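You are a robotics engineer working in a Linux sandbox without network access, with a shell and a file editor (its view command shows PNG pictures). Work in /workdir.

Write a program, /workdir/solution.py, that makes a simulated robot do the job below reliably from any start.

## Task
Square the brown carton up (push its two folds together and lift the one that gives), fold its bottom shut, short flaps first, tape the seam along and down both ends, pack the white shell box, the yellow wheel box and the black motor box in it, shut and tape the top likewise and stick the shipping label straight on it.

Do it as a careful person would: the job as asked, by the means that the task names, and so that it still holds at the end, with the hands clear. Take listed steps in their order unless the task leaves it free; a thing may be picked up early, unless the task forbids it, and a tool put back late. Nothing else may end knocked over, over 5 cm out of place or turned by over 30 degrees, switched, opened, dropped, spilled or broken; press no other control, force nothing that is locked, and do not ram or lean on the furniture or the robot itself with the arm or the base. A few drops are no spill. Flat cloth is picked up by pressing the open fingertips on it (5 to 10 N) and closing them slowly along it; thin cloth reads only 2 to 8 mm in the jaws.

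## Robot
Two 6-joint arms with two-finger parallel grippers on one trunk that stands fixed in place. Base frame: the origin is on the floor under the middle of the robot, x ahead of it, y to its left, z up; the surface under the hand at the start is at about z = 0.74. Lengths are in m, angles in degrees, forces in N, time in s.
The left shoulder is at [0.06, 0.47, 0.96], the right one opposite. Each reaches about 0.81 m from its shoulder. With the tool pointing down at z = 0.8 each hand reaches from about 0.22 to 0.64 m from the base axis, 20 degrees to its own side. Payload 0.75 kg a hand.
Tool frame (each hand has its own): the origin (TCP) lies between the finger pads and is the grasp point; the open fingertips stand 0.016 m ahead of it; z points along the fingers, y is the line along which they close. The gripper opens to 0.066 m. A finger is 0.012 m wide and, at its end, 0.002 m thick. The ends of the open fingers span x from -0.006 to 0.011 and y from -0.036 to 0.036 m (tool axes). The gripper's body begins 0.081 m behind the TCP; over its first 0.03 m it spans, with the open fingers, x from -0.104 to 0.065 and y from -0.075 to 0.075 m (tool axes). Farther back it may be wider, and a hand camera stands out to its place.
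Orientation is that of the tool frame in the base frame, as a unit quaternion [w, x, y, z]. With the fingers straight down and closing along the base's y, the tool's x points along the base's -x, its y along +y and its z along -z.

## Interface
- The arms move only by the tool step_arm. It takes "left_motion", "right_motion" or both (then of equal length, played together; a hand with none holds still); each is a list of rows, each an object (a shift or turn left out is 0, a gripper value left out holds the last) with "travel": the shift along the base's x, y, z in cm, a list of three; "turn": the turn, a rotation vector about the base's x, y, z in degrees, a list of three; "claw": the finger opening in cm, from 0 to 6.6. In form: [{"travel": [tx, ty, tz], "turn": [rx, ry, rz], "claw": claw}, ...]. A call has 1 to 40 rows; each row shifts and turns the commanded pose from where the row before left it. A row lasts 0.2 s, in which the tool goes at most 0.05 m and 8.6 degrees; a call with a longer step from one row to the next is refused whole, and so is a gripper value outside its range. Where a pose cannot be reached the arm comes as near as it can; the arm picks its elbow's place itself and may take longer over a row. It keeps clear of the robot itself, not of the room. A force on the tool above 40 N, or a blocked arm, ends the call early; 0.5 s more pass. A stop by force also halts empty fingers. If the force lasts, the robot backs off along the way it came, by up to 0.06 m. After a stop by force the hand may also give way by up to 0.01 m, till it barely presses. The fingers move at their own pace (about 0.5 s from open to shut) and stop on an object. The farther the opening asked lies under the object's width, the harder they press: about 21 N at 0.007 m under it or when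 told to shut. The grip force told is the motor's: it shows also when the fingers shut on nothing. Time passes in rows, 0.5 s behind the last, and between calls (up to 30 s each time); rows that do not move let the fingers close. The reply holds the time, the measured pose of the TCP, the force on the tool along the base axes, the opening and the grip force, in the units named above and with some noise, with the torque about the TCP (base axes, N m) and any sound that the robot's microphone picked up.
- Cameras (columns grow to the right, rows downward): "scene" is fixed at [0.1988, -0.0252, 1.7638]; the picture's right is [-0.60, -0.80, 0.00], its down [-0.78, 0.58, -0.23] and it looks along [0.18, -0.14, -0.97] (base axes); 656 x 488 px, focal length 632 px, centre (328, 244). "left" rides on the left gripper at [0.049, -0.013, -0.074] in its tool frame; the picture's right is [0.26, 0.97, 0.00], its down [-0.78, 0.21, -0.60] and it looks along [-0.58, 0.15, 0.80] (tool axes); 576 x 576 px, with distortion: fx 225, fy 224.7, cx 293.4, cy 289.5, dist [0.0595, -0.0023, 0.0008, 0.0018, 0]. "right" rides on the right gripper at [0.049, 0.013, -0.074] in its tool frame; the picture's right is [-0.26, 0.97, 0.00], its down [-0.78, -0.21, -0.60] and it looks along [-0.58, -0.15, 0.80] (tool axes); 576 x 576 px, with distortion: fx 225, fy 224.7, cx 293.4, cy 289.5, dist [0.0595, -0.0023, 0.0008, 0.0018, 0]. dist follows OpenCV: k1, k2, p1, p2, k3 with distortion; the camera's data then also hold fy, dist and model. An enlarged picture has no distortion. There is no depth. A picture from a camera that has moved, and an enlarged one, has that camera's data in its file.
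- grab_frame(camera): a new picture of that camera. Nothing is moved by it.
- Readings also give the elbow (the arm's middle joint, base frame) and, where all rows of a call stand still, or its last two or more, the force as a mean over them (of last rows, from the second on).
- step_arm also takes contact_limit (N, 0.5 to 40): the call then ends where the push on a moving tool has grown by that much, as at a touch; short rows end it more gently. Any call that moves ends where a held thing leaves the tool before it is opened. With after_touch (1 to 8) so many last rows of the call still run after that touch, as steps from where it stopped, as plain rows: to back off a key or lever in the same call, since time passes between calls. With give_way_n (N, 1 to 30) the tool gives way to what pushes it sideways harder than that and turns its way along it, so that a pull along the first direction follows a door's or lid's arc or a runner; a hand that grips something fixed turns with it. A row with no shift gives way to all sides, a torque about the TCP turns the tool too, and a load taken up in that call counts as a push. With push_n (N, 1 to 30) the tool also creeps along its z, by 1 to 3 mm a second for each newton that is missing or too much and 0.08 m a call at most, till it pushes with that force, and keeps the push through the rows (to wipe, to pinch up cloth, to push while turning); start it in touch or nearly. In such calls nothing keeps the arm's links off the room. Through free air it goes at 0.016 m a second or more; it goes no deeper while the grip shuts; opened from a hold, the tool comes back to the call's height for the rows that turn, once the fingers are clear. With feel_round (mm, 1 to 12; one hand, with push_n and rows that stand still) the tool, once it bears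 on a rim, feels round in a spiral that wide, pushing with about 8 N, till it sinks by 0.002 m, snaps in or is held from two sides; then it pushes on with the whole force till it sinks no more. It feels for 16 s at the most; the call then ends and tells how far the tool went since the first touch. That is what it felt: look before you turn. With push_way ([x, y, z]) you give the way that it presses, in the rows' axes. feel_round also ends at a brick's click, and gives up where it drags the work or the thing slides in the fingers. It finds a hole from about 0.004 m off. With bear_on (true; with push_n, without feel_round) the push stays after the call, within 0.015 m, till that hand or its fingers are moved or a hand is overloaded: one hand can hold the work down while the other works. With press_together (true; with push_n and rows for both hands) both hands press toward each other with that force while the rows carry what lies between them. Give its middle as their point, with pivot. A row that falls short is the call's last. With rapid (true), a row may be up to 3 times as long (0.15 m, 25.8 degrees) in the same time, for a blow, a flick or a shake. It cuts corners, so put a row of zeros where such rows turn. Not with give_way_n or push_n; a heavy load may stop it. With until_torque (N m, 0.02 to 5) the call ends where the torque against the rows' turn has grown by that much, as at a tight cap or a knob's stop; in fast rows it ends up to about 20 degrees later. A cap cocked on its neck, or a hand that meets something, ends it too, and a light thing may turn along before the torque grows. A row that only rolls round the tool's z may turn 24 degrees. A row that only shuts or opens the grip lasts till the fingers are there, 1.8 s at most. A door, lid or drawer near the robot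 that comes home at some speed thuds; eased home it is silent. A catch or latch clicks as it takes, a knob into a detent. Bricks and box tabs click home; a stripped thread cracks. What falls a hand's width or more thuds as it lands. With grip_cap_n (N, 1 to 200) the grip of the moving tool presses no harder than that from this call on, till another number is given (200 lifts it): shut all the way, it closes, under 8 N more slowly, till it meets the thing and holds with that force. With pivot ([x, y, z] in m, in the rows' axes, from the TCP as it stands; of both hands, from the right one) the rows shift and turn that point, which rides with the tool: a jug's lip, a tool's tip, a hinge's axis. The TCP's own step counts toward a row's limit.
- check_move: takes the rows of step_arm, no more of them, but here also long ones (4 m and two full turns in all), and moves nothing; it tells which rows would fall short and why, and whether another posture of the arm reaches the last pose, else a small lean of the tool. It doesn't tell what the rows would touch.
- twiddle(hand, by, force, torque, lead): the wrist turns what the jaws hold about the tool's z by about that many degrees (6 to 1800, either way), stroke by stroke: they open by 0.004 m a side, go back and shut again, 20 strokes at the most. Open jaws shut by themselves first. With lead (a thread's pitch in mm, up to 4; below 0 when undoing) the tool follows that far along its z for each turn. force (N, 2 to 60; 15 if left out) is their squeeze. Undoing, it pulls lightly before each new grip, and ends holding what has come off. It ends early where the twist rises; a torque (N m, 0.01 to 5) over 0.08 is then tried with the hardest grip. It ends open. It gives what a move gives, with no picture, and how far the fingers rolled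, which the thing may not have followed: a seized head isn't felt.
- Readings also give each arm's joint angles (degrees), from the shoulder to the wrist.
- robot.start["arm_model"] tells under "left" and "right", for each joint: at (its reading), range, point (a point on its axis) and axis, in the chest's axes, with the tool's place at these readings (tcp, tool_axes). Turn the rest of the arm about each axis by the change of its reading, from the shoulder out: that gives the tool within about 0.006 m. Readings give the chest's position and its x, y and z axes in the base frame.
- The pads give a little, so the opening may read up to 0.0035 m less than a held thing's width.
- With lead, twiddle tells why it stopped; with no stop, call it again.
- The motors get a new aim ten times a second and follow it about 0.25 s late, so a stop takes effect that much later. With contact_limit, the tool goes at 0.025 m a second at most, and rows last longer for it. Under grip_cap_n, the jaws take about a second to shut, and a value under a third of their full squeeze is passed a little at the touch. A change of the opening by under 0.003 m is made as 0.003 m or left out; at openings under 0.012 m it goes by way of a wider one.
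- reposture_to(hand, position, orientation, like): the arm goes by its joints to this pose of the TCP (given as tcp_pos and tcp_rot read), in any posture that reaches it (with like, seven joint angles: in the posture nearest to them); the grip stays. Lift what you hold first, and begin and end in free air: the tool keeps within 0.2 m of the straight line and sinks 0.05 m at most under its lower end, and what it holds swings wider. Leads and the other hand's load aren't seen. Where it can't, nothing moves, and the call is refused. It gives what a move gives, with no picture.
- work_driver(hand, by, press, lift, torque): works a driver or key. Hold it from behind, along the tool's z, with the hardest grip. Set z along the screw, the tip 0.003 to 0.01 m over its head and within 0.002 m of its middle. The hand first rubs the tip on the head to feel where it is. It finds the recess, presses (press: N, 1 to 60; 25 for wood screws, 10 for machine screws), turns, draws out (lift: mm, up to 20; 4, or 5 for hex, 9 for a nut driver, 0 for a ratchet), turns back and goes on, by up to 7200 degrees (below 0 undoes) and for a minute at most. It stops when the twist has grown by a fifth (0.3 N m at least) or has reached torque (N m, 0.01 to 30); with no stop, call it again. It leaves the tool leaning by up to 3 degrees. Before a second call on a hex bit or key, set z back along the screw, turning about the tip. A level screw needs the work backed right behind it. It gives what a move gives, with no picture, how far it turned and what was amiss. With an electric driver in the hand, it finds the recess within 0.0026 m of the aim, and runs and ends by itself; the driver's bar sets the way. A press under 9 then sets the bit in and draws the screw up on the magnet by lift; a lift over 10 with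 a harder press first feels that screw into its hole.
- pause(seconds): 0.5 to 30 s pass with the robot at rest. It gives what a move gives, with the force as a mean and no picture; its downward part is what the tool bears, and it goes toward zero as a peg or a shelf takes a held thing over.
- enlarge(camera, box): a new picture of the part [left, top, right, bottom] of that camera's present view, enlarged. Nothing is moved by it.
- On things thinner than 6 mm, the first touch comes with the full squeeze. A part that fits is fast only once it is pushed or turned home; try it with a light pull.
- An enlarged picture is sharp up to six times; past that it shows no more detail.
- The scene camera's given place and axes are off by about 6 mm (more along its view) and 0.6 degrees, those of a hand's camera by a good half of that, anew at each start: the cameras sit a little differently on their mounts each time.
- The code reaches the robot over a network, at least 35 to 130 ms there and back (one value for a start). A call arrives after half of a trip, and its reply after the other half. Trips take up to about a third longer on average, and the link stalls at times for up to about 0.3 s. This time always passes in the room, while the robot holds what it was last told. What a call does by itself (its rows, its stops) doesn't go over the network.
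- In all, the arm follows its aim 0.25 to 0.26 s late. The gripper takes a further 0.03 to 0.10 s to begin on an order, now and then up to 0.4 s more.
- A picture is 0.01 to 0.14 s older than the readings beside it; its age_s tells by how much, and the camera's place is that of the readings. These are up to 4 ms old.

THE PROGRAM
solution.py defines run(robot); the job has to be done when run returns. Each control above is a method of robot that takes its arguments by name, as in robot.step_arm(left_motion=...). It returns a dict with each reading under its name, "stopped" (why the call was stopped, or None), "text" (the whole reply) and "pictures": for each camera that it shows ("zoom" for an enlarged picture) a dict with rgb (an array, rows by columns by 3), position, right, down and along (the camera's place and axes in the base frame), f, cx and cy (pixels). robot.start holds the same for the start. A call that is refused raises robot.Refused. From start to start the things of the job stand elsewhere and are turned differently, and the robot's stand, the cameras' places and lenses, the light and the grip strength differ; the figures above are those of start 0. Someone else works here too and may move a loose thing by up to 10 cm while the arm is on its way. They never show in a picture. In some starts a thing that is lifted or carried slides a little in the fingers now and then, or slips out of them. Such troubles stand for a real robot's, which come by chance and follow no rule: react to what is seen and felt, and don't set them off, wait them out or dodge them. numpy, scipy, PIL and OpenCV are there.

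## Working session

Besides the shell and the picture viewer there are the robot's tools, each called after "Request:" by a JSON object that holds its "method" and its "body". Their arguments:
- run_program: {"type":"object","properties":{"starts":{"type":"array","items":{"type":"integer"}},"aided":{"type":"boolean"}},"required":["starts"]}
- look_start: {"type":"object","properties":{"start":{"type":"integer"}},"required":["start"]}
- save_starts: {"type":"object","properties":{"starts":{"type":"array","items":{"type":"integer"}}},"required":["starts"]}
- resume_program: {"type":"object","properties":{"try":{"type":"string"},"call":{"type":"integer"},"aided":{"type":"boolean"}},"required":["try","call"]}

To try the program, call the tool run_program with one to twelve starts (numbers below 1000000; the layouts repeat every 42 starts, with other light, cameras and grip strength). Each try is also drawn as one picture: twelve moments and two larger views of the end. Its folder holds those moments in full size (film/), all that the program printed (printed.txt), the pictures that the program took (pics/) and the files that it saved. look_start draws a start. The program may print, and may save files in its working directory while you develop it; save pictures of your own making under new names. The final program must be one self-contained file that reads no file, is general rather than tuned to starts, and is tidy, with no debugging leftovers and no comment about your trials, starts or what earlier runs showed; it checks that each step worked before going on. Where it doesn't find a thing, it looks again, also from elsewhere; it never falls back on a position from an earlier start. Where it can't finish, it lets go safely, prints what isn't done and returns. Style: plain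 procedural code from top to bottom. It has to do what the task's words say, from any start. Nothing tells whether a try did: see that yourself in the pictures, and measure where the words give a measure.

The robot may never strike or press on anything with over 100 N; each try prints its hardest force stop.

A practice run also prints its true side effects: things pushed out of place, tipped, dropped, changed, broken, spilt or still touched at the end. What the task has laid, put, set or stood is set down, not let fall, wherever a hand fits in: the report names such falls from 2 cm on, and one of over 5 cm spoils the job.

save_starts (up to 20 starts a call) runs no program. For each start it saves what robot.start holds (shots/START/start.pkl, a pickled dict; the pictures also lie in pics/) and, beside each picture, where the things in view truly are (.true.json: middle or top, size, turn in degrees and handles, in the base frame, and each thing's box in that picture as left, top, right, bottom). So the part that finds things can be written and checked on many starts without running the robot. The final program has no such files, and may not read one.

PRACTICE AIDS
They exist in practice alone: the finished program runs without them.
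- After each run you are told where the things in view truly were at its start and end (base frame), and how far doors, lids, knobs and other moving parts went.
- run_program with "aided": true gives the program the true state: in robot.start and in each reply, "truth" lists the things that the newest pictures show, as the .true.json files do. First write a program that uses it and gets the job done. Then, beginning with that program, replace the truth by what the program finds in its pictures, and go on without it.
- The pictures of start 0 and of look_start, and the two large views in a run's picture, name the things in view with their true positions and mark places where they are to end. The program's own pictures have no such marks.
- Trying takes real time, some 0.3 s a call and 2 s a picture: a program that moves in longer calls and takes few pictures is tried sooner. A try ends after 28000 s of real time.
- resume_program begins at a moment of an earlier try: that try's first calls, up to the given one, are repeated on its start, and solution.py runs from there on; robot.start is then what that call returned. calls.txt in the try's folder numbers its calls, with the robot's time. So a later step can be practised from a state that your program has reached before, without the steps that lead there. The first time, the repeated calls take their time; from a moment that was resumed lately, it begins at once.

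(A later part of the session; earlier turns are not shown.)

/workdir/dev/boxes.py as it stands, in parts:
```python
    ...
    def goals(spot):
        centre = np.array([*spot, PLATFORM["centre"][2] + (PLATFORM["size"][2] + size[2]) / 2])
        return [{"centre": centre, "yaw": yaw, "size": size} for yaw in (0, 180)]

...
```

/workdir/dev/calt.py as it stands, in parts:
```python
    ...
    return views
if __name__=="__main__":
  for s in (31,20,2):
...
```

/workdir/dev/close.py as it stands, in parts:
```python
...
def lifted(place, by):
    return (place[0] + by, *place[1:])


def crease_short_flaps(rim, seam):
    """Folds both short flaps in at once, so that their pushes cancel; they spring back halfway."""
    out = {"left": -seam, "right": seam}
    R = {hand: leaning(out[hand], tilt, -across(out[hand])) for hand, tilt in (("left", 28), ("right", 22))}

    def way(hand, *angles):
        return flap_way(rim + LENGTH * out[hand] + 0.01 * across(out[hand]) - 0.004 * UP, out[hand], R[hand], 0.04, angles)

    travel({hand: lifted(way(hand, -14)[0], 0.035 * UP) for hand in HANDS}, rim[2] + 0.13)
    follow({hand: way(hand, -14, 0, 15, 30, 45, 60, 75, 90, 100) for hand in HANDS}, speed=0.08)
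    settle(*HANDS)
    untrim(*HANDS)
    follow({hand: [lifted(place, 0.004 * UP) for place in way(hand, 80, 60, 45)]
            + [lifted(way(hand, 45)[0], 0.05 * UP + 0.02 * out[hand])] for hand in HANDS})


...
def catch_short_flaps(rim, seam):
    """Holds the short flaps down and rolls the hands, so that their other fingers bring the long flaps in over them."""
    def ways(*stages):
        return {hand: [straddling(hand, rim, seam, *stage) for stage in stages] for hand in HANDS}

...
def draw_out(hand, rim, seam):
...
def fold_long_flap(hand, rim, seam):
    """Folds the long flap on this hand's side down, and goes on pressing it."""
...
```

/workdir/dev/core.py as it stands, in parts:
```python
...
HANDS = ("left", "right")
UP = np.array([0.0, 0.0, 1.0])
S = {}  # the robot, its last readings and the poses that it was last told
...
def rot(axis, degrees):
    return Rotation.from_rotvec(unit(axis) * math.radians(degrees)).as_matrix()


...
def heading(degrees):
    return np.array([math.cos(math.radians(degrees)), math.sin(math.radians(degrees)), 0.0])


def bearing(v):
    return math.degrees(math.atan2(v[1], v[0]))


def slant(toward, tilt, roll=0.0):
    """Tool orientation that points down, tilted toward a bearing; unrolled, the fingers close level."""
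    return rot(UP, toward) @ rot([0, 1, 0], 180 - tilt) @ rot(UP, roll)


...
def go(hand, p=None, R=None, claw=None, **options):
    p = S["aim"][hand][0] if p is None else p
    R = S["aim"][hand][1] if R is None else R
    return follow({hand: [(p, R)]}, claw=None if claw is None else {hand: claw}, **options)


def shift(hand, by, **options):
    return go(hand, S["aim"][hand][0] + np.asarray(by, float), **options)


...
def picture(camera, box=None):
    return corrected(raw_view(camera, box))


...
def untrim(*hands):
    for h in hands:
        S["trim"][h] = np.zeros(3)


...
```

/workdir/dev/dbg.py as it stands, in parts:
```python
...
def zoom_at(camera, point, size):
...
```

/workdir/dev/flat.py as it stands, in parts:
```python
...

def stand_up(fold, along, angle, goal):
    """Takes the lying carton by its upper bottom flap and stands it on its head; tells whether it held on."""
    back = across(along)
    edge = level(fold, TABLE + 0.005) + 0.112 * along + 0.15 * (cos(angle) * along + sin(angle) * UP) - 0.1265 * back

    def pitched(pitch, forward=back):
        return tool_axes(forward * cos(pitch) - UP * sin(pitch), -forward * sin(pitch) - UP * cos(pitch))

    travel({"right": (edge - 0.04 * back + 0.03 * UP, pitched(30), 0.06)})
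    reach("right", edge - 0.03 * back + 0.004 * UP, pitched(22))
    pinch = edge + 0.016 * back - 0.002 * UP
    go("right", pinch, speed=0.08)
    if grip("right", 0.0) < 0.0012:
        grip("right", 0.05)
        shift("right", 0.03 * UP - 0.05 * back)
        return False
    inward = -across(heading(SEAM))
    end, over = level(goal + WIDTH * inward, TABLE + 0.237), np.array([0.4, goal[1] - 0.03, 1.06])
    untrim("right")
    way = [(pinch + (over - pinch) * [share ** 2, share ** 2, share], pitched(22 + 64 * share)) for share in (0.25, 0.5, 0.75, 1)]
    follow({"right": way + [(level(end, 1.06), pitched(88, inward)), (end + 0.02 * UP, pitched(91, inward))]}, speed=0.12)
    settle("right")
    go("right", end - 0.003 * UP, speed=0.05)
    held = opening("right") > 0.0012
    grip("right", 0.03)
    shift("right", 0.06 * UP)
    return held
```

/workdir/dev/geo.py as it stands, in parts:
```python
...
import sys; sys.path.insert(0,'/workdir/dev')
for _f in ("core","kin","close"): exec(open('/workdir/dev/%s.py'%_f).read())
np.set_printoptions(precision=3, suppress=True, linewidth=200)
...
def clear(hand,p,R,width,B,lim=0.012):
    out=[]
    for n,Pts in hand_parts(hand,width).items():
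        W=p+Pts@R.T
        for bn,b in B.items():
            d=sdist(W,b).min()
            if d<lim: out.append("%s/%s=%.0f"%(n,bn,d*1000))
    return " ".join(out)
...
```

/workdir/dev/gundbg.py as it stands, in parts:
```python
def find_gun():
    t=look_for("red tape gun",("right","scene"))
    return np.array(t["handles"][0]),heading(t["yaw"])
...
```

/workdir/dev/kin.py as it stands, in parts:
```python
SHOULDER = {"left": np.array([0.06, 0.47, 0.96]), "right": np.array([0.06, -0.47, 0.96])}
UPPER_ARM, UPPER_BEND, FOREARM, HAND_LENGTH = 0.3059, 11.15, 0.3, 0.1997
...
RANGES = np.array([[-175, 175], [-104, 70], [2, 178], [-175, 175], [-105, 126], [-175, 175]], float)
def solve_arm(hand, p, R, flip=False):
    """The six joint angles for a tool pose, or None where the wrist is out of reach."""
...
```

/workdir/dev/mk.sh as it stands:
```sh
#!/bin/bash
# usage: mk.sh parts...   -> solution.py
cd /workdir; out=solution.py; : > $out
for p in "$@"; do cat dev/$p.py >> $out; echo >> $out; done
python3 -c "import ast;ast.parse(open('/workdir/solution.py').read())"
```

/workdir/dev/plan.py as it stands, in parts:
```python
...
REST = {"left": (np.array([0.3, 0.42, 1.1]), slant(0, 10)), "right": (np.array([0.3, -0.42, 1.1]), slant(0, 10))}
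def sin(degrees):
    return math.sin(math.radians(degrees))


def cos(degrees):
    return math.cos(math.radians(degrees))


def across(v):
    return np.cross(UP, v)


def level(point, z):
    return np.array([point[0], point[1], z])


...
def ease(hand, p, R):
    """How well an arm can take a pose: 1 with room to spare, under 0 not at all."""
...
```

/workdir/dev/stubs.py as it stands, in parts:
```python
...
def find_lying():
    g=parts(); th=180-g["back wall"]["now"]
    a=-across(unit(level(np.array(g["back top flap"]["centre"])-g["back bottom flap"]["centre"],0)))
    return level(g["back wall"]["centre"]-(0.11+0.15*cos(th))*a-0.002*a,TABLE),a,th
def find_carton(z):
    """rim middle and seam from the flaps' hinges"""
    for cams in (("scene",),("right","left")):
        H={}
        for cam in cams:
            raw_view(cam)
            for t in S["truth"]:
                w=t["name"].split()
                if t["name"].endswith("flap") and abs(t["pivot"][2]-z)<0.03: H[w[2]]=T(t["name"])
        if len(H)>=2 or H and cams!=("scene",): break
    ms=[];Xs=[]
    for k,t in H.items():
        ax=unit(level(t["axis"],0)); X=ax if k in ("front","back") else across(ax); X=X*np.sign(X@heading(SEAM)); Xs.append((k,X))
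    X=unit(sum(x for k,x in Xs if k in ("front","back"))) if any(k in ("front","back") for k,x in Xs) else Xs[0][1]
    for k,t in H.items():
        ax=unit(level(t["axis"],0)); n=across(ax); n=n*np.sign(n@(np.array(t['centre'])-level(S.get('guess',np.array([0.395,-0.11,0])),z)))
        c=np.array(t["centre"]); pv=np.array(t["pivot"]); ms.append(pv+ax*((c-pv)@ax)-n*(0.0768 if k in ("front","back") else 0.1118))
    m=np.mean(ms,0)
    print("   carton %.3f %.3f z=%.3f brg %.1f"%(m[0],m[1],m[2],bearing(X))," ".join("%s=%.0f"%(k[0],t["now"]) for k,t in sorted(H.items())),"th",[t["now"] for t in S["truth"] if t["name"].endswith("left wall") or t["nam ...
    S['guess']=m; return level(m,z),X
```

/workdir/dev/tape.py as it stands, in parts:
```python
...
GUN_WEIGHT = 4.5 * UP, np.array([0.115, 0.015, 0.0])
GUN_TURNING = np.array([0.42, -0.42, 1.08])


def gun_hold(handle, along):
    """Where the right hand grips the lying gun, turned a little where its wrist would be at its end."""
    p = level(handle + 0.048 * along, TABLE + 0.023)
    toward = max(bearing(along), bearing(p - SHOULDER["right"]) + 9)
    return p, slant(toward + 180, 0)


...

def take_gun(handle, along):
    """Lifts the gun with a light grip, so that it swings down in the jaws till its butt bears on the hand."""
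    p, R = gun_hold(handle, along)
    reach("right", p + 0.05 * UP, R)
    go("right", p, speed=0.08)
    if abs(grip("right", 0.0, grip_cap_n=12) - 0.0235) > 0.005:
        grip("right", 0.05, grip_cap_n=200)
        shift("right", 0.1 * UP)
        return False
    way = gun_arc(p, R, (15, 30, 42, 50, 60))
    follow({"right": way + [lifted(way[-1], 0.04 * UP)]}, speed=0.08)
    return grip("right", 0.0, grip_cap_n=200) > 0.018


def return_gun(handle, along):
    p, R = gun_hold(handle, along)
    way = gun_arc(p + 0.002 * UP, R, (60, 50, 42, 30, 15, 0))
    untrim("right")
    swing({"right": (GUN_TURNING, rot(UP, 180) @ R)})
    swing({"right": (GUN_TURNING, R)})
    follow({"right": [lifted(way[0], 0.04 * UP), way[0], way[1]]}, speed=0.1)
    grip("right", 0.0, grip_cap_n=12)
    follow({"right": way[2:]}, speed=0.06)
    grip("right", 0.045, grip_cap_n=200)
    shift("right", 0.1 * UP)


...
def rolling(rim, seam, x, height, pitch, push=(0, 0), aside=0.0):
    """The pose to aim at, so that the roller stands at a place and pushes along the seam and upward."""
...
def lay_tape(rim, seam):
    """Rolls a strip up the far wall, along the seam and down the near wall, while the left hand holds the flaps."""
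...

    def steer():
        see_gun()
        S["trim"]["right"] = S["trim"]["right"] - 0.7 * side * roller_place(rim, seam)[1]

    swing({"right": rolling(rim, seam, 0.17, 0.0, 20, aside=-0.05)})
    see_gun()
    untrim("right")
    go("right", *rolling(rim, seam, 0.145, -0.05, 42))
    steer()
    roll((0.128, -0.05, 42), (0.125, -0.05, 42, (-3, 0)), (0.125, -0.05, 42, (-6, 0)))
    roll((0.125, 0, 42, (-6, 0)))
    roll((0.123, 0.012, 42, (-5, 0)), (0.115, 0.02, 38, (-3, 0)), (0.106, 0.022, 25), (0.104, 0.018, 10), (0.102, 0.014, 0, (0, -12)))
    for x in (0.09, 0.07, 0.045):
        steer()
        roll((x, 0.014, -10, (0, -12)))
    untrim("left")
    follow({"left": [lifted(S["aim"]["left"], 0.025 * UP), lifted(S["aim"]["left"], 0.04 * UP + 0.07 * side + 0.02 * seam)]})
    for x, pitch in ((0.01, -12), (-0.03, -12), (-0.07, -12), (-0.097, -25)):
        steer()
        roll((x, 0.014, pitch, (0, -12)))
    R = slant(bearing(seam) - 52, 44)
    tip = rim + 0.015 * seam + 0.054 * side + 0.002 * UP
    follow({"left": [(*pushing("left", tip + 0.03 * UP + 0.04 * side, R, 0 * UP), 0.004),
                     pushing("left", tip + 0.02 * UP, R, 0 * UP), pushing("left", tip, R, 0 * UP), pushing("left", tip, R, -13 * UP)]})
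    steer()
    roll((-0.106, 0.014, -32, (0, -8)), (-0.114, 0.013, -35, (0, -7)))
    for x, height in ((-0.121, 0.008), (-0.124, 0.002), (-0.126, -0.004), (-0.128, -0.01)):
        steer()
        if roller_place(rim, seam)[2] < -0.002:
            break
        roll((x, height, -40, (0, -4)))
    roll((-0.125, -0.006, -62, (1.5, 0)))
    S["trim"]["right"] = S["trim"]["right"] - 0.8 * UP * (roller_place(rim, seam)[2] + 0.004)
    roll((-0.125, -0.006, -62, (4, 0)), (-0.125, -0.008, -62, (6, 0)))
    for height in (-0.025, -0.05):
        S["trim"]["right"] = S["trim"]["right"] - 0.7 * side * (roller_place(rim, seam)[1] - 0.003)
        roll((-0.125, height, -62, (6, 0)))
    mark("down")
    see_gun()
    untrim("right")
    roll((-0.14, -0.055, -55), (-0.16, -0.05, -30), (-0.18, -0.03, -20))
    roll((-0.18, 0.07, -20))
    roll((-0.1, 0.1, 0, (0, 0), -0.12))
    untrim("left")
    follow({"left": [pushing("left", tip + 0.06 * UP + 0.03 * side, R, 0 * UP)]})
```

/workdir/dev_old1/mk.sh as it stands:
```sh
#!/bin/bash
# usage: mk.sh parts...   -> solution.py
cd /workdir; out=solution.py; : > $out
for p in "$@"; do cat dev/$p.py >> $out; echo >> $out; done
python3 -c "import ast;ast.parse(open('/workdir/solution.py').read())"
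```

Request:
{"method": "resume_program", "body": {"try": "072_start2", "call": 160, "aided": true}}

```text
start 2: the program crashed; ended at 403 s after 72 calls; force stops 3, the hardest at 40 N; side effects: parcel gun is still touched; sold shell is still touched; sold wheels is still touched; sold motor is still touched; picture: runs/073_start2/film.png
truly, at the start (base frame, m): brown carton middle [0.361, -0.221, 0.742], turned -95.0 degrees; white shell box middle [0.459, -0.053, 0.774], turned -176.0 degrees; brown carton inside top [0.317, -0.217, 0.818], turned -95.0 degrees; yellow wheel box middle [0.319, -0.005, 0.755], turned -122.0 degrees; black motor box middle [0.43, 0.104, 0.758], turned 174.0 degrees; shipping label middle [0.535, 0.117, 0.815], turned -91.0 degrees; brown carton back top flap middle [0.435, -0.379, 0.751], turned to 0.0 degrees (shut 90.0, open 0.0); brown carton back wall middle [0.347, -0.37, 0.751], turned to 178.0 degrees (shut 90.0, open 0.0); brown carton back bottom flap middle [0.259, -0.362, 0.751], turned to 0.0 degrees (shut 90.0, open 0.0); brown carton front top flap middle [0.45, -0.23, 0.742], turned to 0.0 degrees (shut 90.0, open 0.0); brown carton left top flap middle [0.449, -0.194, 0.748], turned to 0.0 degrees (shut 90.0, open 0.0); red tape gun middle [0.439, -0.599, 0.769], turned 7.0 degrees; brown carton left wall middle [0.365, -0.186, 0.748], turned to 2.0 degrees (shut 90.0, open 0.0); brown carton left bottom flap middle [0.28, -0.178, 0.748], turned to 0.0 degrees (shut 90.0, open 0.0); label feeder middle [0.573, 0.116, 0.777], turned -91.0 degrees; brown carton front bottom flap middle [0.273, -0.213, 0.742], turned to 0.0 degrees (shut 90.0, open 0.0)
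truly, at the end (base frame, m): brown carton middle [0.369, 0.074, 0.866], turned 133.0 degrees; white shell box middle [0.064, 0.262, 0.867], turned 1.0 degrees; yellow wheel box middle [0.106, 0.173, 0.848], turned 1.0 degrees; shipping label middle [0.535, 0.117, 0.815], turned -91.0 degrees; brown carton left bottom flap middle [0.363, -0.03, 0.914], turned to 88.5 degrees (shut 90.0, open 0.0); brown carton front bottom flap middle [0.347, 0.053, 0.94], turned to 52.4 degrees (shut 90.0, open 0.0); brown carton left wall middle [0.389, -0.059, 0.866], turned to 88.0 degrees (shut 90.0, open 0.0); brown carton back bottom flap middle [0.27, -0.013, 0.949], turned to 34.6 degrees (shut 90.0, open 0.0); brown carton right bottom flap middle [0.26, 0.075, 0.915], turned to 87.9 degrees (shut 90.0, open 0.0); brown carton left top flap middle [0.388, -0.058, 0.782], turned to 1.3 degrees (shut 90.0, open 0.0); brown carton back wall middle [0.254, -0.028, 0.866], turned to 92.0 degrees (shut 90.0, open 0.0); brown carton front top flap middle [0.368, 0.073, 0.778], turned to 1.5 degrees (shut 90.0, open 0.0); label feeder middle [0.573, 0.116, 0.777], turned -91.0 degrees; brown carton right wall middle [0.235, 0.104, 0.866], turned to 88.0 degrees (shut 90.0, open 0.0); brown carton back top flap middle [0.255, -0.028, 0.778], turned to 1.4 degrees (shut 90.0, open 0.0); brown carton right top flap middle [0.235, 0.104, 0.782], turned to 0.0 degrees (shut 90.0, open 0.0)
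truly, parts that move: brown carton back top flap turns from 90 (shut) to 0 (open) degrees: 0 at the start, -3.8 to 5.8 on the way, 1.4 at the end; brown carton back wall turns from 90 (shut) to 0 (open) degrees: 178 at the start, 88 to 178 on the way, 92 at the end; brown carton back bottom flap turns from 90 (shut) to 0 (open) degrees: 0 at the start, -8.8 to 90.3 on the way, 34.6 at the end; brown carton front top flap turns from 90 (shut) to 0 (open) degrees: 0 at the start, 0 to 11.9 on the way, 1.5 at the end; brown carton left top flap turns from 90 (shut) to 0 (open) degrees: 0 at the start, 0 to 6.7 on the way, 1.3 at the end; brown carton left wall turns from 90 (shut) to 0 (open) degrees: 2 at the start, 2 to 92 on the way, 88 at the end; brown carton left bottom flap turns from 90 (shut) to 0 (open) degrees: 0 at the start, 0 to 106.2 on the way, 88.5 at the end; brown carton front bottom flap turns from 90 (shut) to 0 (open) degrees: 0 at the start, 0 to 90.3 on the way, 52.4 at the end
 200 heard: snap
-97,14   roll [-120   -3    8] est [-113   -1    8] pry -0.6 piv 46.9 F [ 3 -6 -7] ease 1.0
-114,13  roll [-131    4   15] est [-127   12   14] pry 1.7 piv 41.8 F [ 5 -7 -7] ease 1.0
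-121,8   roll [-132    7   15] est [-130   11   15] pry 2.1 piv 39.9 F [-1 -1 -3] ease 1.0
-124,2   roll [-133    9    3] est [-133    8    2] pry 2.0 piv 40.1 F [-6  9 -2] ease 1.0
-126,-4  roll [-132    6    5] est [-132    7    4] pry 1.8 piv 39.3 F [-7  9  2] ease 1.0
-128,-10 roll [-133    6    4] est [-133    4    5] pry 1.9 piv 40.0 F [-7  9  4] ease 1.0
-125,-6  roll [-120   18   21] est [-122    3   17] pry 1.4 piv 44.5 F [ 8 -6 -4] ease 1.0
-125,-8  roll [-108   27   20] est [-110    3   14] pry 0.9 piv 47.3 F [-1  3  2] ease 1.0
-125,-25 roll [-106   32   14] est [-106    8    9] pry 1.2 piv 47.2 F [-2  5  5] ease 1.0
-125,-50 roll [-100   38   12] est [-103   11   -1] pry -1.5 piv 47.8 F [-2  8 10] ease 1.0
## MARK down call 215 t=372.5
-180,-30 roll [-139   15    5] est [-156   21    3] pry -8.0 piv 45.8 F [4 1 0] ease 1.0
-180,70  roll [-174    4   87] est [-179   11   91] pry -4.0 piv 46.5 F [  8 -10 -11] ease 0.1
-100,100 roll [-102 -114  106] est [-103 -109  114] pry -3.0 piv 46.3 F [-2  8  1] ease 1.0
## MARK taped call 220 t=383.7
   carton 0.344 -0.019 z=0.915 brg -46.6 b=35 f=52 l=88 r=88 th [88.0, 88.0] spread 0.1679
  !! call 225 right hand out of reach, approached as far as the arm can: row 32 (row 32: joint 6 at its end (1 is at the shoulder); short by 0.001 m and 3.0 degrees)
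  !! call 226 right hand out of reach, approached as far as the arm can: row 1 (row 1: joint 6 at its end (1 is at the shoulder); short by 0.017 m and 1.0 degrees)
  !! call 228 right hand out of reach, approached as far as the arm can: row 1 (row 1: joint 6 at its end (1 is at the shoulder); short by 0.007 m and 1.0 degrees)
## END call 232
Traceback (most recent call last):
  File "solution.py", line 1128, in run
    body()
    ~~~~^^
  File "solution.py", line 1282, in body
    return_gun(h,u); print(find_gun()); mark("returned")
                           ~~~~~~~~^^
  File "solution.py", line 1176, in find_gun
    return np.array(t["handles"][0]),heading(t["yaw"])
                    ~^^^^^^^^^^^
TypeError: 'NoneType' object is not subscriptable
```

```bash
cd /workdir; head -n 32 runs/073_start2/printed.txt | cut -c1-200
```

```text
restored 072 call 160
   carton 0.396 -0.082 z=0.915 brg -37.7 b=90 f=88 l=90 r=90 th [91.9, 91.9] spread 0.0058
[-22.8  10.3 112.8  -3.9  55.8 149.6]
True
(array([-0.018, -0.002, -0.038]), array([[ 0.689, -0.01 ,  0.725],
       [-0.015, -1.   ,  0.   ],
       [ 0.725, -0.011, -0.689]]))
## MARK gun call 173 t=318.3
  !! call 174 right hand out of reach, approached as far as the arm can: row 7 (row 7: joint 6 at its end (1 is at the shoulder); short by 0.019 m and 0.0 degrees)
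  !! call 181 right hand out of reach, approached as far as the arm can: row 4 (row 4: the arm is stretched; short by 0.013 m and 2.0 degrees)
  !! call 183 stopped in row 5 (right hand): the force on the tool passed its limit at 40 N (the readings are from after the stop); the commanded pose is now the measured one
125,-50  roll [126  10 -93] est [123   9 -88] pry -1.1 piv 45.4 F [-9 -8 -5] ease -0.0
  !! call 184 stopped in row 6 (right hand): the force on the tool passed its limit at 40 N (the readings are from after the stop); the commanded pose is now the measured one
125,0    roll [125   3 -91] est [121   0 -85] pry -1.4 piv 46.1 F [-10  -9  -5] ease -0.0
  !! call 185 stopped in row 6 (right hand): the arm was blocked; the commanded pose is now the measured one
102,14   roll [125  -4 -94] est [121  -5 -86] pry -1.8 piv 45.6 F [ 2  2 -2] ease 0.0
  !! call 187 stopped in row 4 (right hand): the force on the tool passed its limit at 40 N (the readings are from after the stop); the commanded pose is now the measured one
90,14    roll [ 122  -16 -146] est [ 121  -15 -146] pry -2.3 piv 44.7 F [-10 -10  -4] ease 0.3
  !! call 189 stopped in row 6 (right hand): the arm was blocked; the commanded pose is now the measured one
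70,14    roll [ 112  -18 -163] est [ 114  -14 -165] pry -1.7 piv 43.6 F [-7 -9 -3] ease 0.6
  !! call 191 heard: rip
45,14    roll [73  6  7] est [61  5  1] pry -5.3 piv 44.9 F [ 5  1 -9] ease 1.0
10,14    roll [8 3 5] est [8 1 5] pry -2.6 piv 47.0 F [ 1 -5 -7] ease 1.0
-30,14   roll [-29   2  11] est [-29   0  11] pry -3.0 piv 46.8 F [ 3 -6 -6] ease 1.0
-70,14   roll [-72   2  14] est [-73   1  13] pry -3.1 piv 46.9 F [ 2 -9 -7] ease 1.0
  !! call 200 heard: snap
-97,14   roll [-120   -3    8] est [-113   -1    8] pry -0.6 piv 46.9 F [ 3 -6 -7] ease 1.0
-114,13  roll [-131    4   15] est [-127   12   14] pry 1.7 piv 41.8 F [ 5 -7 -7] ease 1.0
-121,8   roll [-132    7   15] est [-130   11   15] pry 2.1 piv 39.9 F [-1 -1 -3] ease 1.0
-124,2   roll [-133    9    3] est [-133    8    2] pry 2.0 piv 40.1 F [-6  9 -2] ease 1.0
-126,-4  roll [-132    6    5] est [-132    7    4] pry 1.8 piv 39.3 F [-7  9  2] ease 1.0
-128,-10 roll [-133    6    4] est [-133    4    5] pry 1.9 piv 40.0 F [-7  9  4] ease 1.0
```

View /workdir/runs/073_start2/film.png

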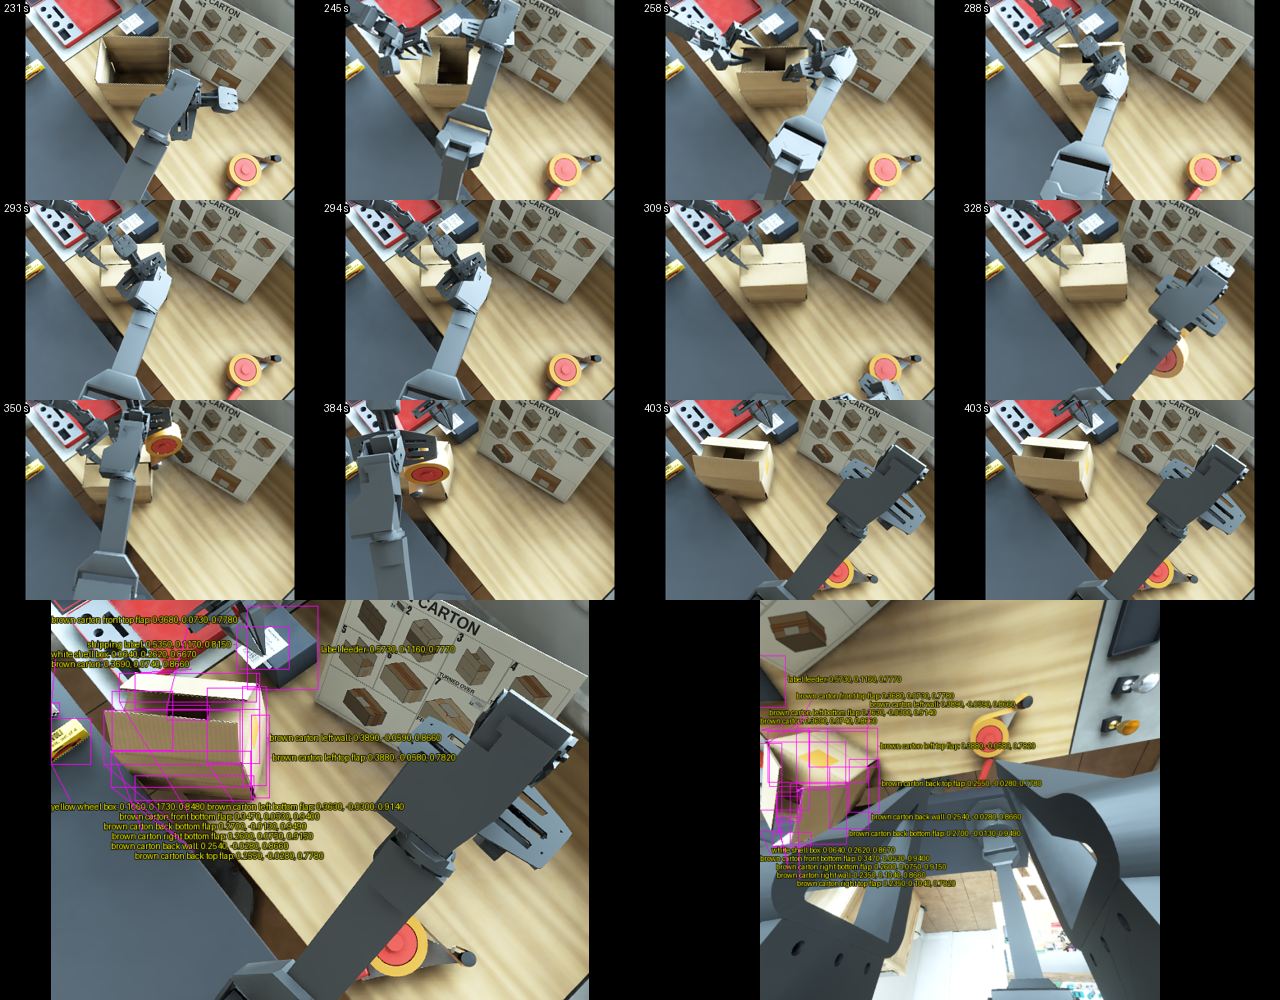

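```bash
cd /workdir; cat > dev/dry.py <<'EOF'
import sys,types,pickle,json
import numpy as np
src="".join(open('/workdir/dev/%s.py'%p).read() for p in "core kin plan close cal boxes flat tape".split())
exec(src)
np.set_printoptions(precision=3,suppress=True,linewidth=200)
REC=[]; TAG=[""]
def rec(h,place):
    S["aim"][h]=place[:2]; REC.append((TAG[0],h,np.array(place[0]),place[1]))
def follow(ways,**k):
    for h,w in ways.items():
        for place in w: rec(h,place)
def swing(goals,*a,**k):
    for h,g in goals.items(): rec(h,g)
travel=swing; lead=follow
def settle(*a,**k): pass
def flipped(h): return False
def pose(h): return S["aim"][h]
def mark(*a): pass
def gl(*a): pass
def see_gun(): pass
def grip(*a,**k): return 0.02
def reset():
    REC.clear(); S["aim"]=dict(REST); S["trim"]={h:np.zeros(3) for h in HANDS}
    S["gun"]=(np.array([-0.017,-0.002,-0.039]),np.array([[cos(46),0,sin(46)],[0,-1,0],[sin(46),0,-cos(46)]]))
def margin(h,p,R):
    q=solve_arm(h,p,R)
    span=np.linalg.norm(p-HAND_LENGTH*R[:,2]-SHOULDER[h])
    if q is None: return (0.6-span)*1000,"span"
    m=np.minimum(q-RANGES[:,0],RANGES[:,1]-q)
    return min(((0.6-span)*1000,"span"),(m.min()*2,"j%d"%(m.argmin()+1)),((q[4]-10)*2,"bend"))
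def closing(rim,X):
    TAG[0]="crease"; crease_short_flaps(rim,X); TAG[0]="catch"; catch_short_flaps(rim,X)
    for h in ("right","left"):
        TAG[0]="out"; draw_out(h,rim,X); TAG[0]="long"; fold_long_flap(h,rim,X)
    TAG[0]="tape"; lay_tape(rim,X)
def report():
    W={}
    for i,(t,h,p,R) in enumerate(REC):
        m=margin(h,p,R); k=t+h[0]
        if t=="tape" and h=="right": k+="F" if (p-rim)@X>0 else "N"
        if k not in W or m[0]<W[k][0]: W[k]=(*m,i)
    return W
if __name__=="__main__":
  for z in (0.917,0.841):
    for x,y,b in [(0.39,-0.11,-42),(0.37,-0.13,-42),(0.37,-0.13,-48),(0.37,-0.16,-48),(0.40,-0.13,-48),(0.40,-0.16,-48),(0.40,-0.13,-55),(0.40,-0.16,-55),(0.35,-0.13,-42),(0.35,-0.15,-42)]:
        reset(); rim=np.array([x,y,z]); X=heading(b); closing(rim,X)
        print(z,x,y,b," ".join("%s %.0f%s"%(k,v[0],"" if v[1]=="span" else v[1]) for k,v in report().items() if v[0]<50))
EOF
python3 dev/dry.py
```

```text
0.917 0.39 -0.11 -42 creasel 32 creaser 9 catchl 21bend catchr 27j5 outr 36j5 outl 29bend taperF 38 tapel 17 taperN 26
0.917 0.37 -0.13 -42 creasel 21 creaser 33 catchl 27bend catchr 30j5 outr 40j5 outl 36bend tapel 18 taperN 43
0.917 0.37 -0.13 -48 creasel 28 creaser 50 catchl 15bend catchr 41j5 outl 23bend longl 45 tapel -3 taperN 19
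0.917 0.37 -0.16 -48 creasel 1 catchl 22bend catchr 37j5 outr 48j5 outl 25 longl 24 tapel -23 taperN 43
0.917 0.4 -0.13 -48 creasel 16 creaser 25 catchl 14bend catchr 35j5 outr 44j5 outl 22bend longl 26 tapel -23 taperN 17
0.917 0.4 -0.16 -48 creasel -10 creaser 35 catchl 21bend catchr 31j5 outr 41j5 outl 14 longl 6 tapel -43 taperN 40
0.917 0.4 -0.13 -55 creasel 21 creaser 45 catchl 8bend catchr 49j5 outl 14bend longl 5 tapel -48 taperN -20
0.917 0.4 -0.16 -55 creasel -5 catchl 15bend catchr 44j5 outl 14 longl -14 tapel -68 taperN 9
0.917 0.35 -0.13 -42 creasel 28 creaser 49 catchl 30bend catchr 34j5 outr 45j5 outl 38bend tapel 31 taperN 43
0.917 0.35 -0.15 -42 creasel 10 catchl 34bend catchr 32j5 outr 43j5 outl 36 tapel 17
0.841 0.39 -0.11 -42 creasel 47j2 creaser 37 catchl 12bend catchr 46j5 outl 17bend longl 48bend taperF 47bend tapel 31j2 taperN 38j2
0.841 0.37 -0.13 -42 creasel 39 catchl 18bend catchr 49j5 outl 23bend longl 45bend taperF 45bend tapel 31j2 taperN 45j2
0.841 0.37 -0.13 -48 creasel 45j2 catchl 3bend outl 9bend longr 41bend taperF 46bend tapel 15 taperN 28j2
0.841 0.37 -0.16 -48 creasel 18 catchl 8bend outl 15bend longr 45bend longl 47j2 taperF 44bend tapel -6 taperN 42j2
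0.841 0.4 -0.13 -48 creasel 34 catchl -1bend outl 6bend longr 47bend taperF 47bend tapel -7 taperN 30j2
0.841 0.4 -0.16 -48 creasel 7 catchl 5bend outl 12bend longl 32 taperF 45bend tapel -27 taperN 43j2
0.841 0.4 -0.13 -55 creasel 38 catchl -14bend outl -9bend longr 34bend longl 30 taperF 49bend tapel -32 taperN -8
0.841 0.4 -0.16 -55 creasel 12 catchl -6bend outl -2bend longr 38bend longl 10 taperF 47bend tapel -52 taperN 22
0.841 0.35 -0.13 -42 creasel 45j2 catchl 21bend outl 26bend longr 48bend longl 41bend taperF 44bend tapel 37j2 taperN 43j2
0.841 0.35 -0.15 -42 creasel 27 catchl 24bend outl 29bend longl 43bend taperF 44bend tapel 29j2 taperN 49bend
```

```bash
cd /workdir; python3 - <<'EOF'
s=open('dev/close.py').read()
s=s.replace('(("left", 28), ("right", 22))','(("left", 36), ("right", 20))')
open('dev/close.py','w').write(s)
s=open('dev/tape.py').read()
s=s.replace("slant(bearing(seam) - 52, 44)","slant(bearing(seam) - 50, 58)")
s=s.replace('GUN_TURNING = np.array([0.42, -0.42, 1.08])\n','')
s=s.replace('SHOULDER["right"]) + 9)','SHOULDER["right"]) + 11.5)')
s=s.replace('''    follow({"right": way + [lifted(way[-1], 0.04 * UP)]}, speed=0.08)
    return grip("right", 0.0, grip_cap_n=200) > 0.018
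''','''    follow({"right": way + [lifted(way[-1], 0.04 * UP)]}, speed=0.08)
    if grip("right", 0.0, grip_cap_n=200) < 0.018:
        return False
    go("right", gun_turning(p, R))
    swing({"right": (gun_turning(p, R), rot(UP, 180) @ R)})
    return True
''')
s=s.replace('''def take_gun(''','''def gun_turning(p, R):
    return level(p + 0.06 * R[:, 0], 1.08)


def take_gun(''').replace("(GUN_TURNING,","(gun_turning(p, R),")
s=s.replace('''    def steer():''','''    def flattest(x, height, *pitches):
        return next((pitch for pitch in pitches if ease("right", *rolling(rim, seam, x, height, pitch)) > 0.5), pitches[-1])

    def steer():''')
s=s.replace('''    go("right", *rolling(rim, seam, 0.145, -0.05, 42))''','''    far, near = flattest(0.14, -0.02, 42, 38, 34, 30), flattest(-0.135, -0.02, -62, -58, -54, -50)
    go("right", *rolling(rim, seam, 0.142, -0.05, far))''')
s=s.replace("-0.05, 42","-0.05, far").replace("0, 42, (","0, far, (").replace("0.012, 42","0.012, far").replace("0.02, 38,","0.02, far - 4,").replace(", -62, (",", near, (").replace("-0.055, -55)","-0.055, near + 7)")
open('dev/tape.py','w').write(s)
s=open('dev/dry.py').read()
i=s.index("    for x,y,b in"); j=s.index("        reset(); rim")
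s=s[:i]+"    for x,y,b in [(0.37,-0.13,-42),(0.368,-0.148,-46),(0.39,-0.13,-42),(0.35,-0.13,-42),(0.37,-0.105,-42),(0.37,-0.155,-42),(0.37,-0.13,-48),(0.37,-0.13,-36),(0.396,-0.082,-38)]:\n"+s[j:]
open('dev/dry.py','w').write(s)
EOF
python3 dev/dry.py
```

```text
0.917 0.37 -0.13 -42 creasel 48 creaser 35 catchl 27bend catchr 30j5 outr 40j5 outl 36bend tapel 49j2 taperN 43
0.917 0.368 -0.148 -46 creasel 38 catchl 23bend catchr 36j5 outr 46j5 outl 31bend longl 39 tapel 28 taperN 41
0.917 0.39 -0.13 -42 creasel 42 creaser 19 catchl 25bend catchr 25j5 outr 34j5 outl 34bend longl 48 taperF 38 tapel 40 taperN 41
0.917 0.35 -0.13 -42 catchl 30bend catchr 34j5 outr 45j5 outl 38bend taperN 43
0.917 0.37 -0.105 -42 creaser 24 catchl 23bend catchr 33j5 outr 42j5 outl 31bend taperN 23
0.917 0.37 -0.155 -42 creasel 26 creaser 44 catchl 33bend catchr 27j5 outr 38j5 outl 26 longl 43 tapel 37
0.917 0.37 -0.13 -48 catchl 15bend catchr 41j5 outl 23bend longl 45 tapel 31 taperN 20
0.917 0.37 -0.13 -36 creasel 39 creaser 20 catchl 41bend catchr 18j5 outr 27j5 outl 40 taperF 30 tapel 49bend
0.917 0.396 -0.082 -38 creaser -17 catchl 24bend catchr 17j5 outr 12 outl 32bend taperF 24 taperN 19
0.841 0.37 -0.13 -42 catchl 18bend catchr 49j5 outl 23bend longl 45bend taperF 45bend tapel 35j2 taperN 45j2
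0.841 0.368 -0.148 -46 creasel 46j2 catchl 11bend outl 17bend longr 46bend taperF 44bend tapel 24j2 taperN 42j2
0.841 0.39 -0.13 -42 creasel 47j2 creaser 48 catchl 15bend catchr 44j5 outl 21bend taperF 46bend tapel 29j2 taperN 46j2
0.841 0.35 -0.13 -42 catchl 21bend outl 26bend longr 48bend longl 41bend taperF 44bend tapel 40j2 taperN 43j2
0.841 0.37 -0.105 -42 creasel 46bend catchl 15bend outl 19bend longr 49bend longl 43bend taperF 47bend tapel 42j2 taperN 34j2
0.841 0.37 -0.155 -42 creasel 40j2 catchl 21bend catchr 46j5 outl 28bend longl 49bend taperF 44bend tapel 27j2 taperN 47bend
0.841 0.37 -0.13 -48 creasel 45bend catchl 3bend outl 9bend longr 41bend taperF 46bend tapel 26j2 taperN 37j2
0.841 0.37 -0.13 -36 creasel 46j2 creaser 49 catchl 32bend catchr 37j5 outr 45j5 outl 37bend longl 34bend taperF 41 tapel 40bend taperN 45bend
0.841 0.396 -0.082 -38 creasel 45bend creaser 10 catchl 18bend catchr 36j5 outr 30 outl 21bend longl 40bend taperF 35 tapel 45bend taperN 37j2
```

```bash
cd /workdir; sed -i 's/^SEAM = -42 .*/SPOT, SEAM = np.array([0.368, -0.145, TABLE]), -45  # the place and bearing at which both hands get at the carton best/' dev/flat.py
sed -i 's/def stand_up(fold, along, angle, goal):/def stand_up(fold, along, angle):/; s/level(goal + WIDTH \* inward/level(SPOT + WIDTH * inward/; s/np.array(\[0.4, goal\[1\] - 0.03, 1.06\])/np.array([0.4, SPOT[1], 1.06])/' dev/flat.py
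sed -i 's/np.array(\[0.395,-0.11,0\])/SPOT/' dev/stubs.py
cat > dev/x.py <<'EOF'
RESUME=98
def closing(z):
    rim,X=find_carton(z)
    crease_short_flaps(rim,X); rim,X=find_carton(z); mark("creased")
    print(catch_short_flaps(rim,X)); find_carton(z)
    for h in ("right","left"):
        draw_out(h,rim,X); rim,X=find_carton(z); print(fold_long_flap(h,rim,X))
    untrim("right"); shift("right",0.07*UP-0.04*across(X)); mark("shut")
def taping(z):
    rim,X=find_carton(z); S["frame"]=rim,X
    g=S["things"]["gun"]["centre"]; u=heading(7); h=g-0.094*u-0.018*across(u)
    p,R=gun_hold(h,u); travel({"right":(p+0.12*UP,R,0.05)},1.05); h,u=find_gun(); S["gun_home"]=h,u
    print(take_gun(h,u)); see_gun(); mark("gun")
    lay_tape(rim,X); mark("taped"); find_carton(z)
    return_gun(h,u); print(h,find_gun()); mark("returned")
    swing({"left":(rim-0.2*X+0.04*across(X)+0.04*UP,slant(bearing(X)-15,50),0.066),"right":(rim+0.14*X-0.13*across(X)+0.05*UP,slant(bearing(X)+130,45),0.066)}); picture("left"); picture("right"); zoom_at("scene",rim,0.35)
def body():
    f,a,th=find_lying(); print(stand_up(f,a,th)); go("right",[0.33,-0.38,1.1]); mark("standing")
    closing(0.917); taping(0.917)
EOF
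sed -i 's/    return np.array(t\["handles"\]\[0\]),heading(t\["yaw"\])/    t=t or T("red tape gun"); return np.array(t["handles"][0]),heading(t["yaw"])/' dev/gundbg.py
bash dev/mk.sh core kin plan close cal boxes flat tape dbg gundbg stubs x
```

```text
(no output)
```

Request:
{"method": "resume_program", "body": {"try": "069_start2", "call": 98, "aided": true}}

```text
start 2: the program ran to its end; ended at 420 s after 135 calls; force stops 0; side effects: parcel back is still touched; parcel back bottom is still touched; parcel front bottom is still touched; sold shell is still touched; sold wheels is still touched; sold motor is still touched; picture: runs/074_start2/film.png
truly, at the start (base frame, m): brown carton middle [0.361, -0.221, 0.742], turned -95.0 degrees; white shell box middle [0.459, -0.053, 0.774], turned -176.0 degrees; brown carton inside top [0.317, -0.217, 0.818], turned -95.0 degrees; yellow wheel box middle [0.319, -0.005, 0.755], turned -122.0 degrees; black motor box middle [0.43, 0.104, 0.758], turned 174.0 degrees; shipping label middle [0.535, 0.117, 0.815], turned -91.0 degrees; brown carton back top flap middle [0.435, -0.379, 0.751], turned to 0.0 degrees (shut 90.0, open 0.0); brown carton back wall middle [0.347, -0.37, 0.751], turned to 178.0 degrees (shut 90.0, open 0.0); brown carton back bottom flap middle [0.259, -0.362, 0.751], turned to 0.0 degrees (shut 90.0, open 0.0); brown carton front top flap middle [0.45, -0.23, 0.742], turned to 0.0 degrees (shut 90.0, open 0.0); brown carton left top flap middle [0.449, -0.194, 0.748], turned to 0.0 degrees (shut 90.0, open 0.0); red tape gun middle [0.439, -0.599, 0.769], turned 7.0 degrees; brown carton left wall middle [0.365, -0.186, 0.748], turned to 2.0 degrees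 (shut 90.0, open 0.0); brown carton left bottom flap middle [0.28, -0.178, 0.748], turned to 0.0 degrees (shut 90.0, open 0.0); label feeder middle [0.573, 0.116, 0.777], turned -91.0 degrees; brown carton front bottom flap middle [0.273, -0.213, 0.742], turned to 0.0 degrees (shut 90.0, open 0.0)
truly, at the end (base frame, m): brown carton middle [0.328, 0.109, 0.868], turned 90.0 degrees; white shell box middle [0.064, 0.262, 0.867], turned 1.0 degrees; yellow wheel box middle [0.106, 0.173, 0.848], turned 1.0 degrees; black motor box middle [-0.03, 0.162, 0.851], turned -3.0 degrees; shipping label middle [0.535, 0.117, 0.815], turned -91.0 degrees; brown carton left bottom flap middle [0.25, 0.039, 0.911], turned to 89.2 degrees (shut 90.0, open 0.0); brown carton back bottom flap middle [0.2, 0.116, 0.935], turned to 52.8 degrees (shut 90.0, open 0.0); brown carton left wall middle [0.251, 0.001, 0.864], turned to 87.6 degrees (shut 90.0, open 0.0); brown carton front bottom flap middle [0.288, 0.109, 0.93], turned to 70.1 degrees (shut 90.0, open 0.0); brown carton back wall middle [0.174, 0.116, 0.86], turned to 92.4 degrees (shut 90.0, open 0.0); brown carton left top flap middle [0.255, 0.0, 0.779], turned to -0.4 degrees (shut 90.0, open 0.0); brown carton back top flap middle [0.18, 0.116, 0.771], turned to 1.2 degrees (shut 90.0, open 0.0); brown carton right wall middle [0.251, 0.224, 0.864], turned to 87.6 degrees (shut 90.0, open 0.0); brown carton front top flap middle [0.332, 0.109, 0.78], turned to 0.6 degrees (shut 90.0, open 0.0); brown carton right top flap middle [0.256, 0.223, 0.779], turned to 1.3 degrees (shut 90.0, open 0.0); red tape gun middle [0.453, -0.602, 0.769], turned 5.0 degrees
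truly, parts that move: brown carton back top flap turns from 90 (shut) to 0 (open) degrees: 0 at the start, -2.3 to 3.5 on the way, 1.2 at the end; brown carton back wall turns from 90 (shut) to 0 (open) degrees: 178 at the start, 88.9 to 178 on the way, 92.4 at the end; brown carton back bottom flap turns from 90 (shut) to 0 (open) degrees: 0 at the start, -8.2 to 90.3 on the way, 52.8 at the end; brown carton front top flap turns from 90 (shut) to 0 (open) degrees: 0 at the start, 0 to 4.5 on the way, 0.6 at the end; brown carton left top flap turns from 90 (shut) to 0 (open) degrees: 0 at the start, -0.4 to 0 on the way, -0.4 at the end; brown carton left wall turns from 90 (shut) to 0 (open) degrees: 2 at the start, 2 to 91.1 on the way, 87.6 at the end; brown carton left bottom flap turns from 90 (shut) to 0 (open) degrees: 0 at the start, 0 to 109.2 on the way, 89.2 at the end; brown carton front bottom flap turns from 90 (shut) to 0 (open) degrees: 0 at the start, 0 to 90.3 on the way, 70.1 at the end
f=58 l=87 r=93 th [91.1, 91.1] spread 0.0041
None
   carton 0.364 -0.130 z=0.915 brg -40.5 b=90 f=33 l=90 r=90 th [90.8, 90.8] spread 0.0040
None
## MARK shut call 156 t=293.1
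   carton 0.361 -0.134 z=0.915 brg -40.5 b=90 f=89 l=90 r=90 th [90.8, 90.8] spread 0.0040
True
## MARK gun call 173 t=329.0
125,-50  roll [125  -3 -57] est [119   1 -49] pry -3.0 piv 45.0 F [12  7 -5] ease 1.0
  !! call 180 heard: rip
125,0    roll [124  -3  -6] est [117   0   3] pry -3.4 piv 45.3 F [ 5  1 -9] ease 1.0
102,14   roll [125 -15  -9] est [115 -15 -12] pry -3.7 piv 46.4 F [ 7  8 -2] ease 1.0
90,14    roll [124  -7  -7] est [118  -6  -8] pry -5.7 piv 46.0 F [10  8  0] ease 1.0
70,14    roll [123  -6  -2] est [108  -1  -6] pry -9.2 piv 43.9 F [11  8 -1] ease 1.0
45,14    roll [118  -7  -1] est [97  1 -6] pry -14.5 piv 40.5 F [15  6 -3] ease 1.0
10,14    roll [  6  16 -10] est [  7  16 -11] pry -1.8 piv 38.8 F [-1  9 -2] ease 1.0
-30,14   roll [-28   7 -12] est [-30   7 -11] pry -2.2 piv 39.1 F [ 2 -2 -6] ease 1.0
-70,14   roll [-72  -1  -6] est [-70   1  -7] pry -1.9 piv 38.8 F [ 3 -7 -7] ease 1.0
-97,14   roll [-110    1   -6] est [-111    2   -8] pry -2.0 piv 38.9 F [ 5 -6 -7] ease 1.0
-114,13  roll [-115    3    3] est [-116    6    1] pry -2.2 piv 38.4 F [ 9 -8 -6] ease 1.0
-121,8   roll [-118    0    6] est [-117    6    5] pry -2.2 piv 36.8 F [ 9 -6 -5] ease 1.0
-124,2   roll [-120   -4    0] est [-121    8   -1] pry -2.0 piv 32.8 F [-4  3  0] ease 1.0
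-126,-4  roll [-124  -14   -6] est [-121   11   -9] pry -1.8 piv 25.9 F [-4  4  0] ease 1.0
-125,-6  roll [-132  -22    3] est [-119   24    4] pry 1.3 piv 12.5 F [ 7 -6 -3] ease 1.0
-125,-8  roll [-125  -22    0] est [-109   23    1] pry 1.6 piv 12.8 F [ 0  0 -2] ease 1.0
  !! call 209 heard: snap
-125,-25 roll [-122  -36  -16] est [-109   10  -16] pry 0.9 piv 12.8 F [ 0  0 -2] ease 1.0
-125,-50 roll [-124  -40  -42] est [-109    4  -41] pry 1.5 piv 13.2 F [-2  0 -2] ease 1.0
## MARK down call 210 t=370.1
-180,-30 roll [-184  -40  -29] est [-179   -1  -34] pry 0.9 piv 1.1 F [-1  1 -9] ease 1.0
-180,70  roll [-186  -39   72] est [-180    0   67] pry 1.6 piv 0.7 F [-1  1 -8] ease 1.0
-100,100 roll [-104 -155  105] est [-101 -118  101] pry 1.5 piv 0.8 F [-5  4 -1] ease 0.9
## MARK taped call 215 t=381.6
   carton 0.306 0.031 z=0.915 brg -75.5 b=53 f=53 l=89 r=89 th [87.5] spread 0.2201
[ 0.343 -0.628  0.769] (array([ 0.357, -0.627,  0.769]), array([0.996, 0.087, 0.   ]))
## MARK returned call 227 t=408.4
## END call 233
```

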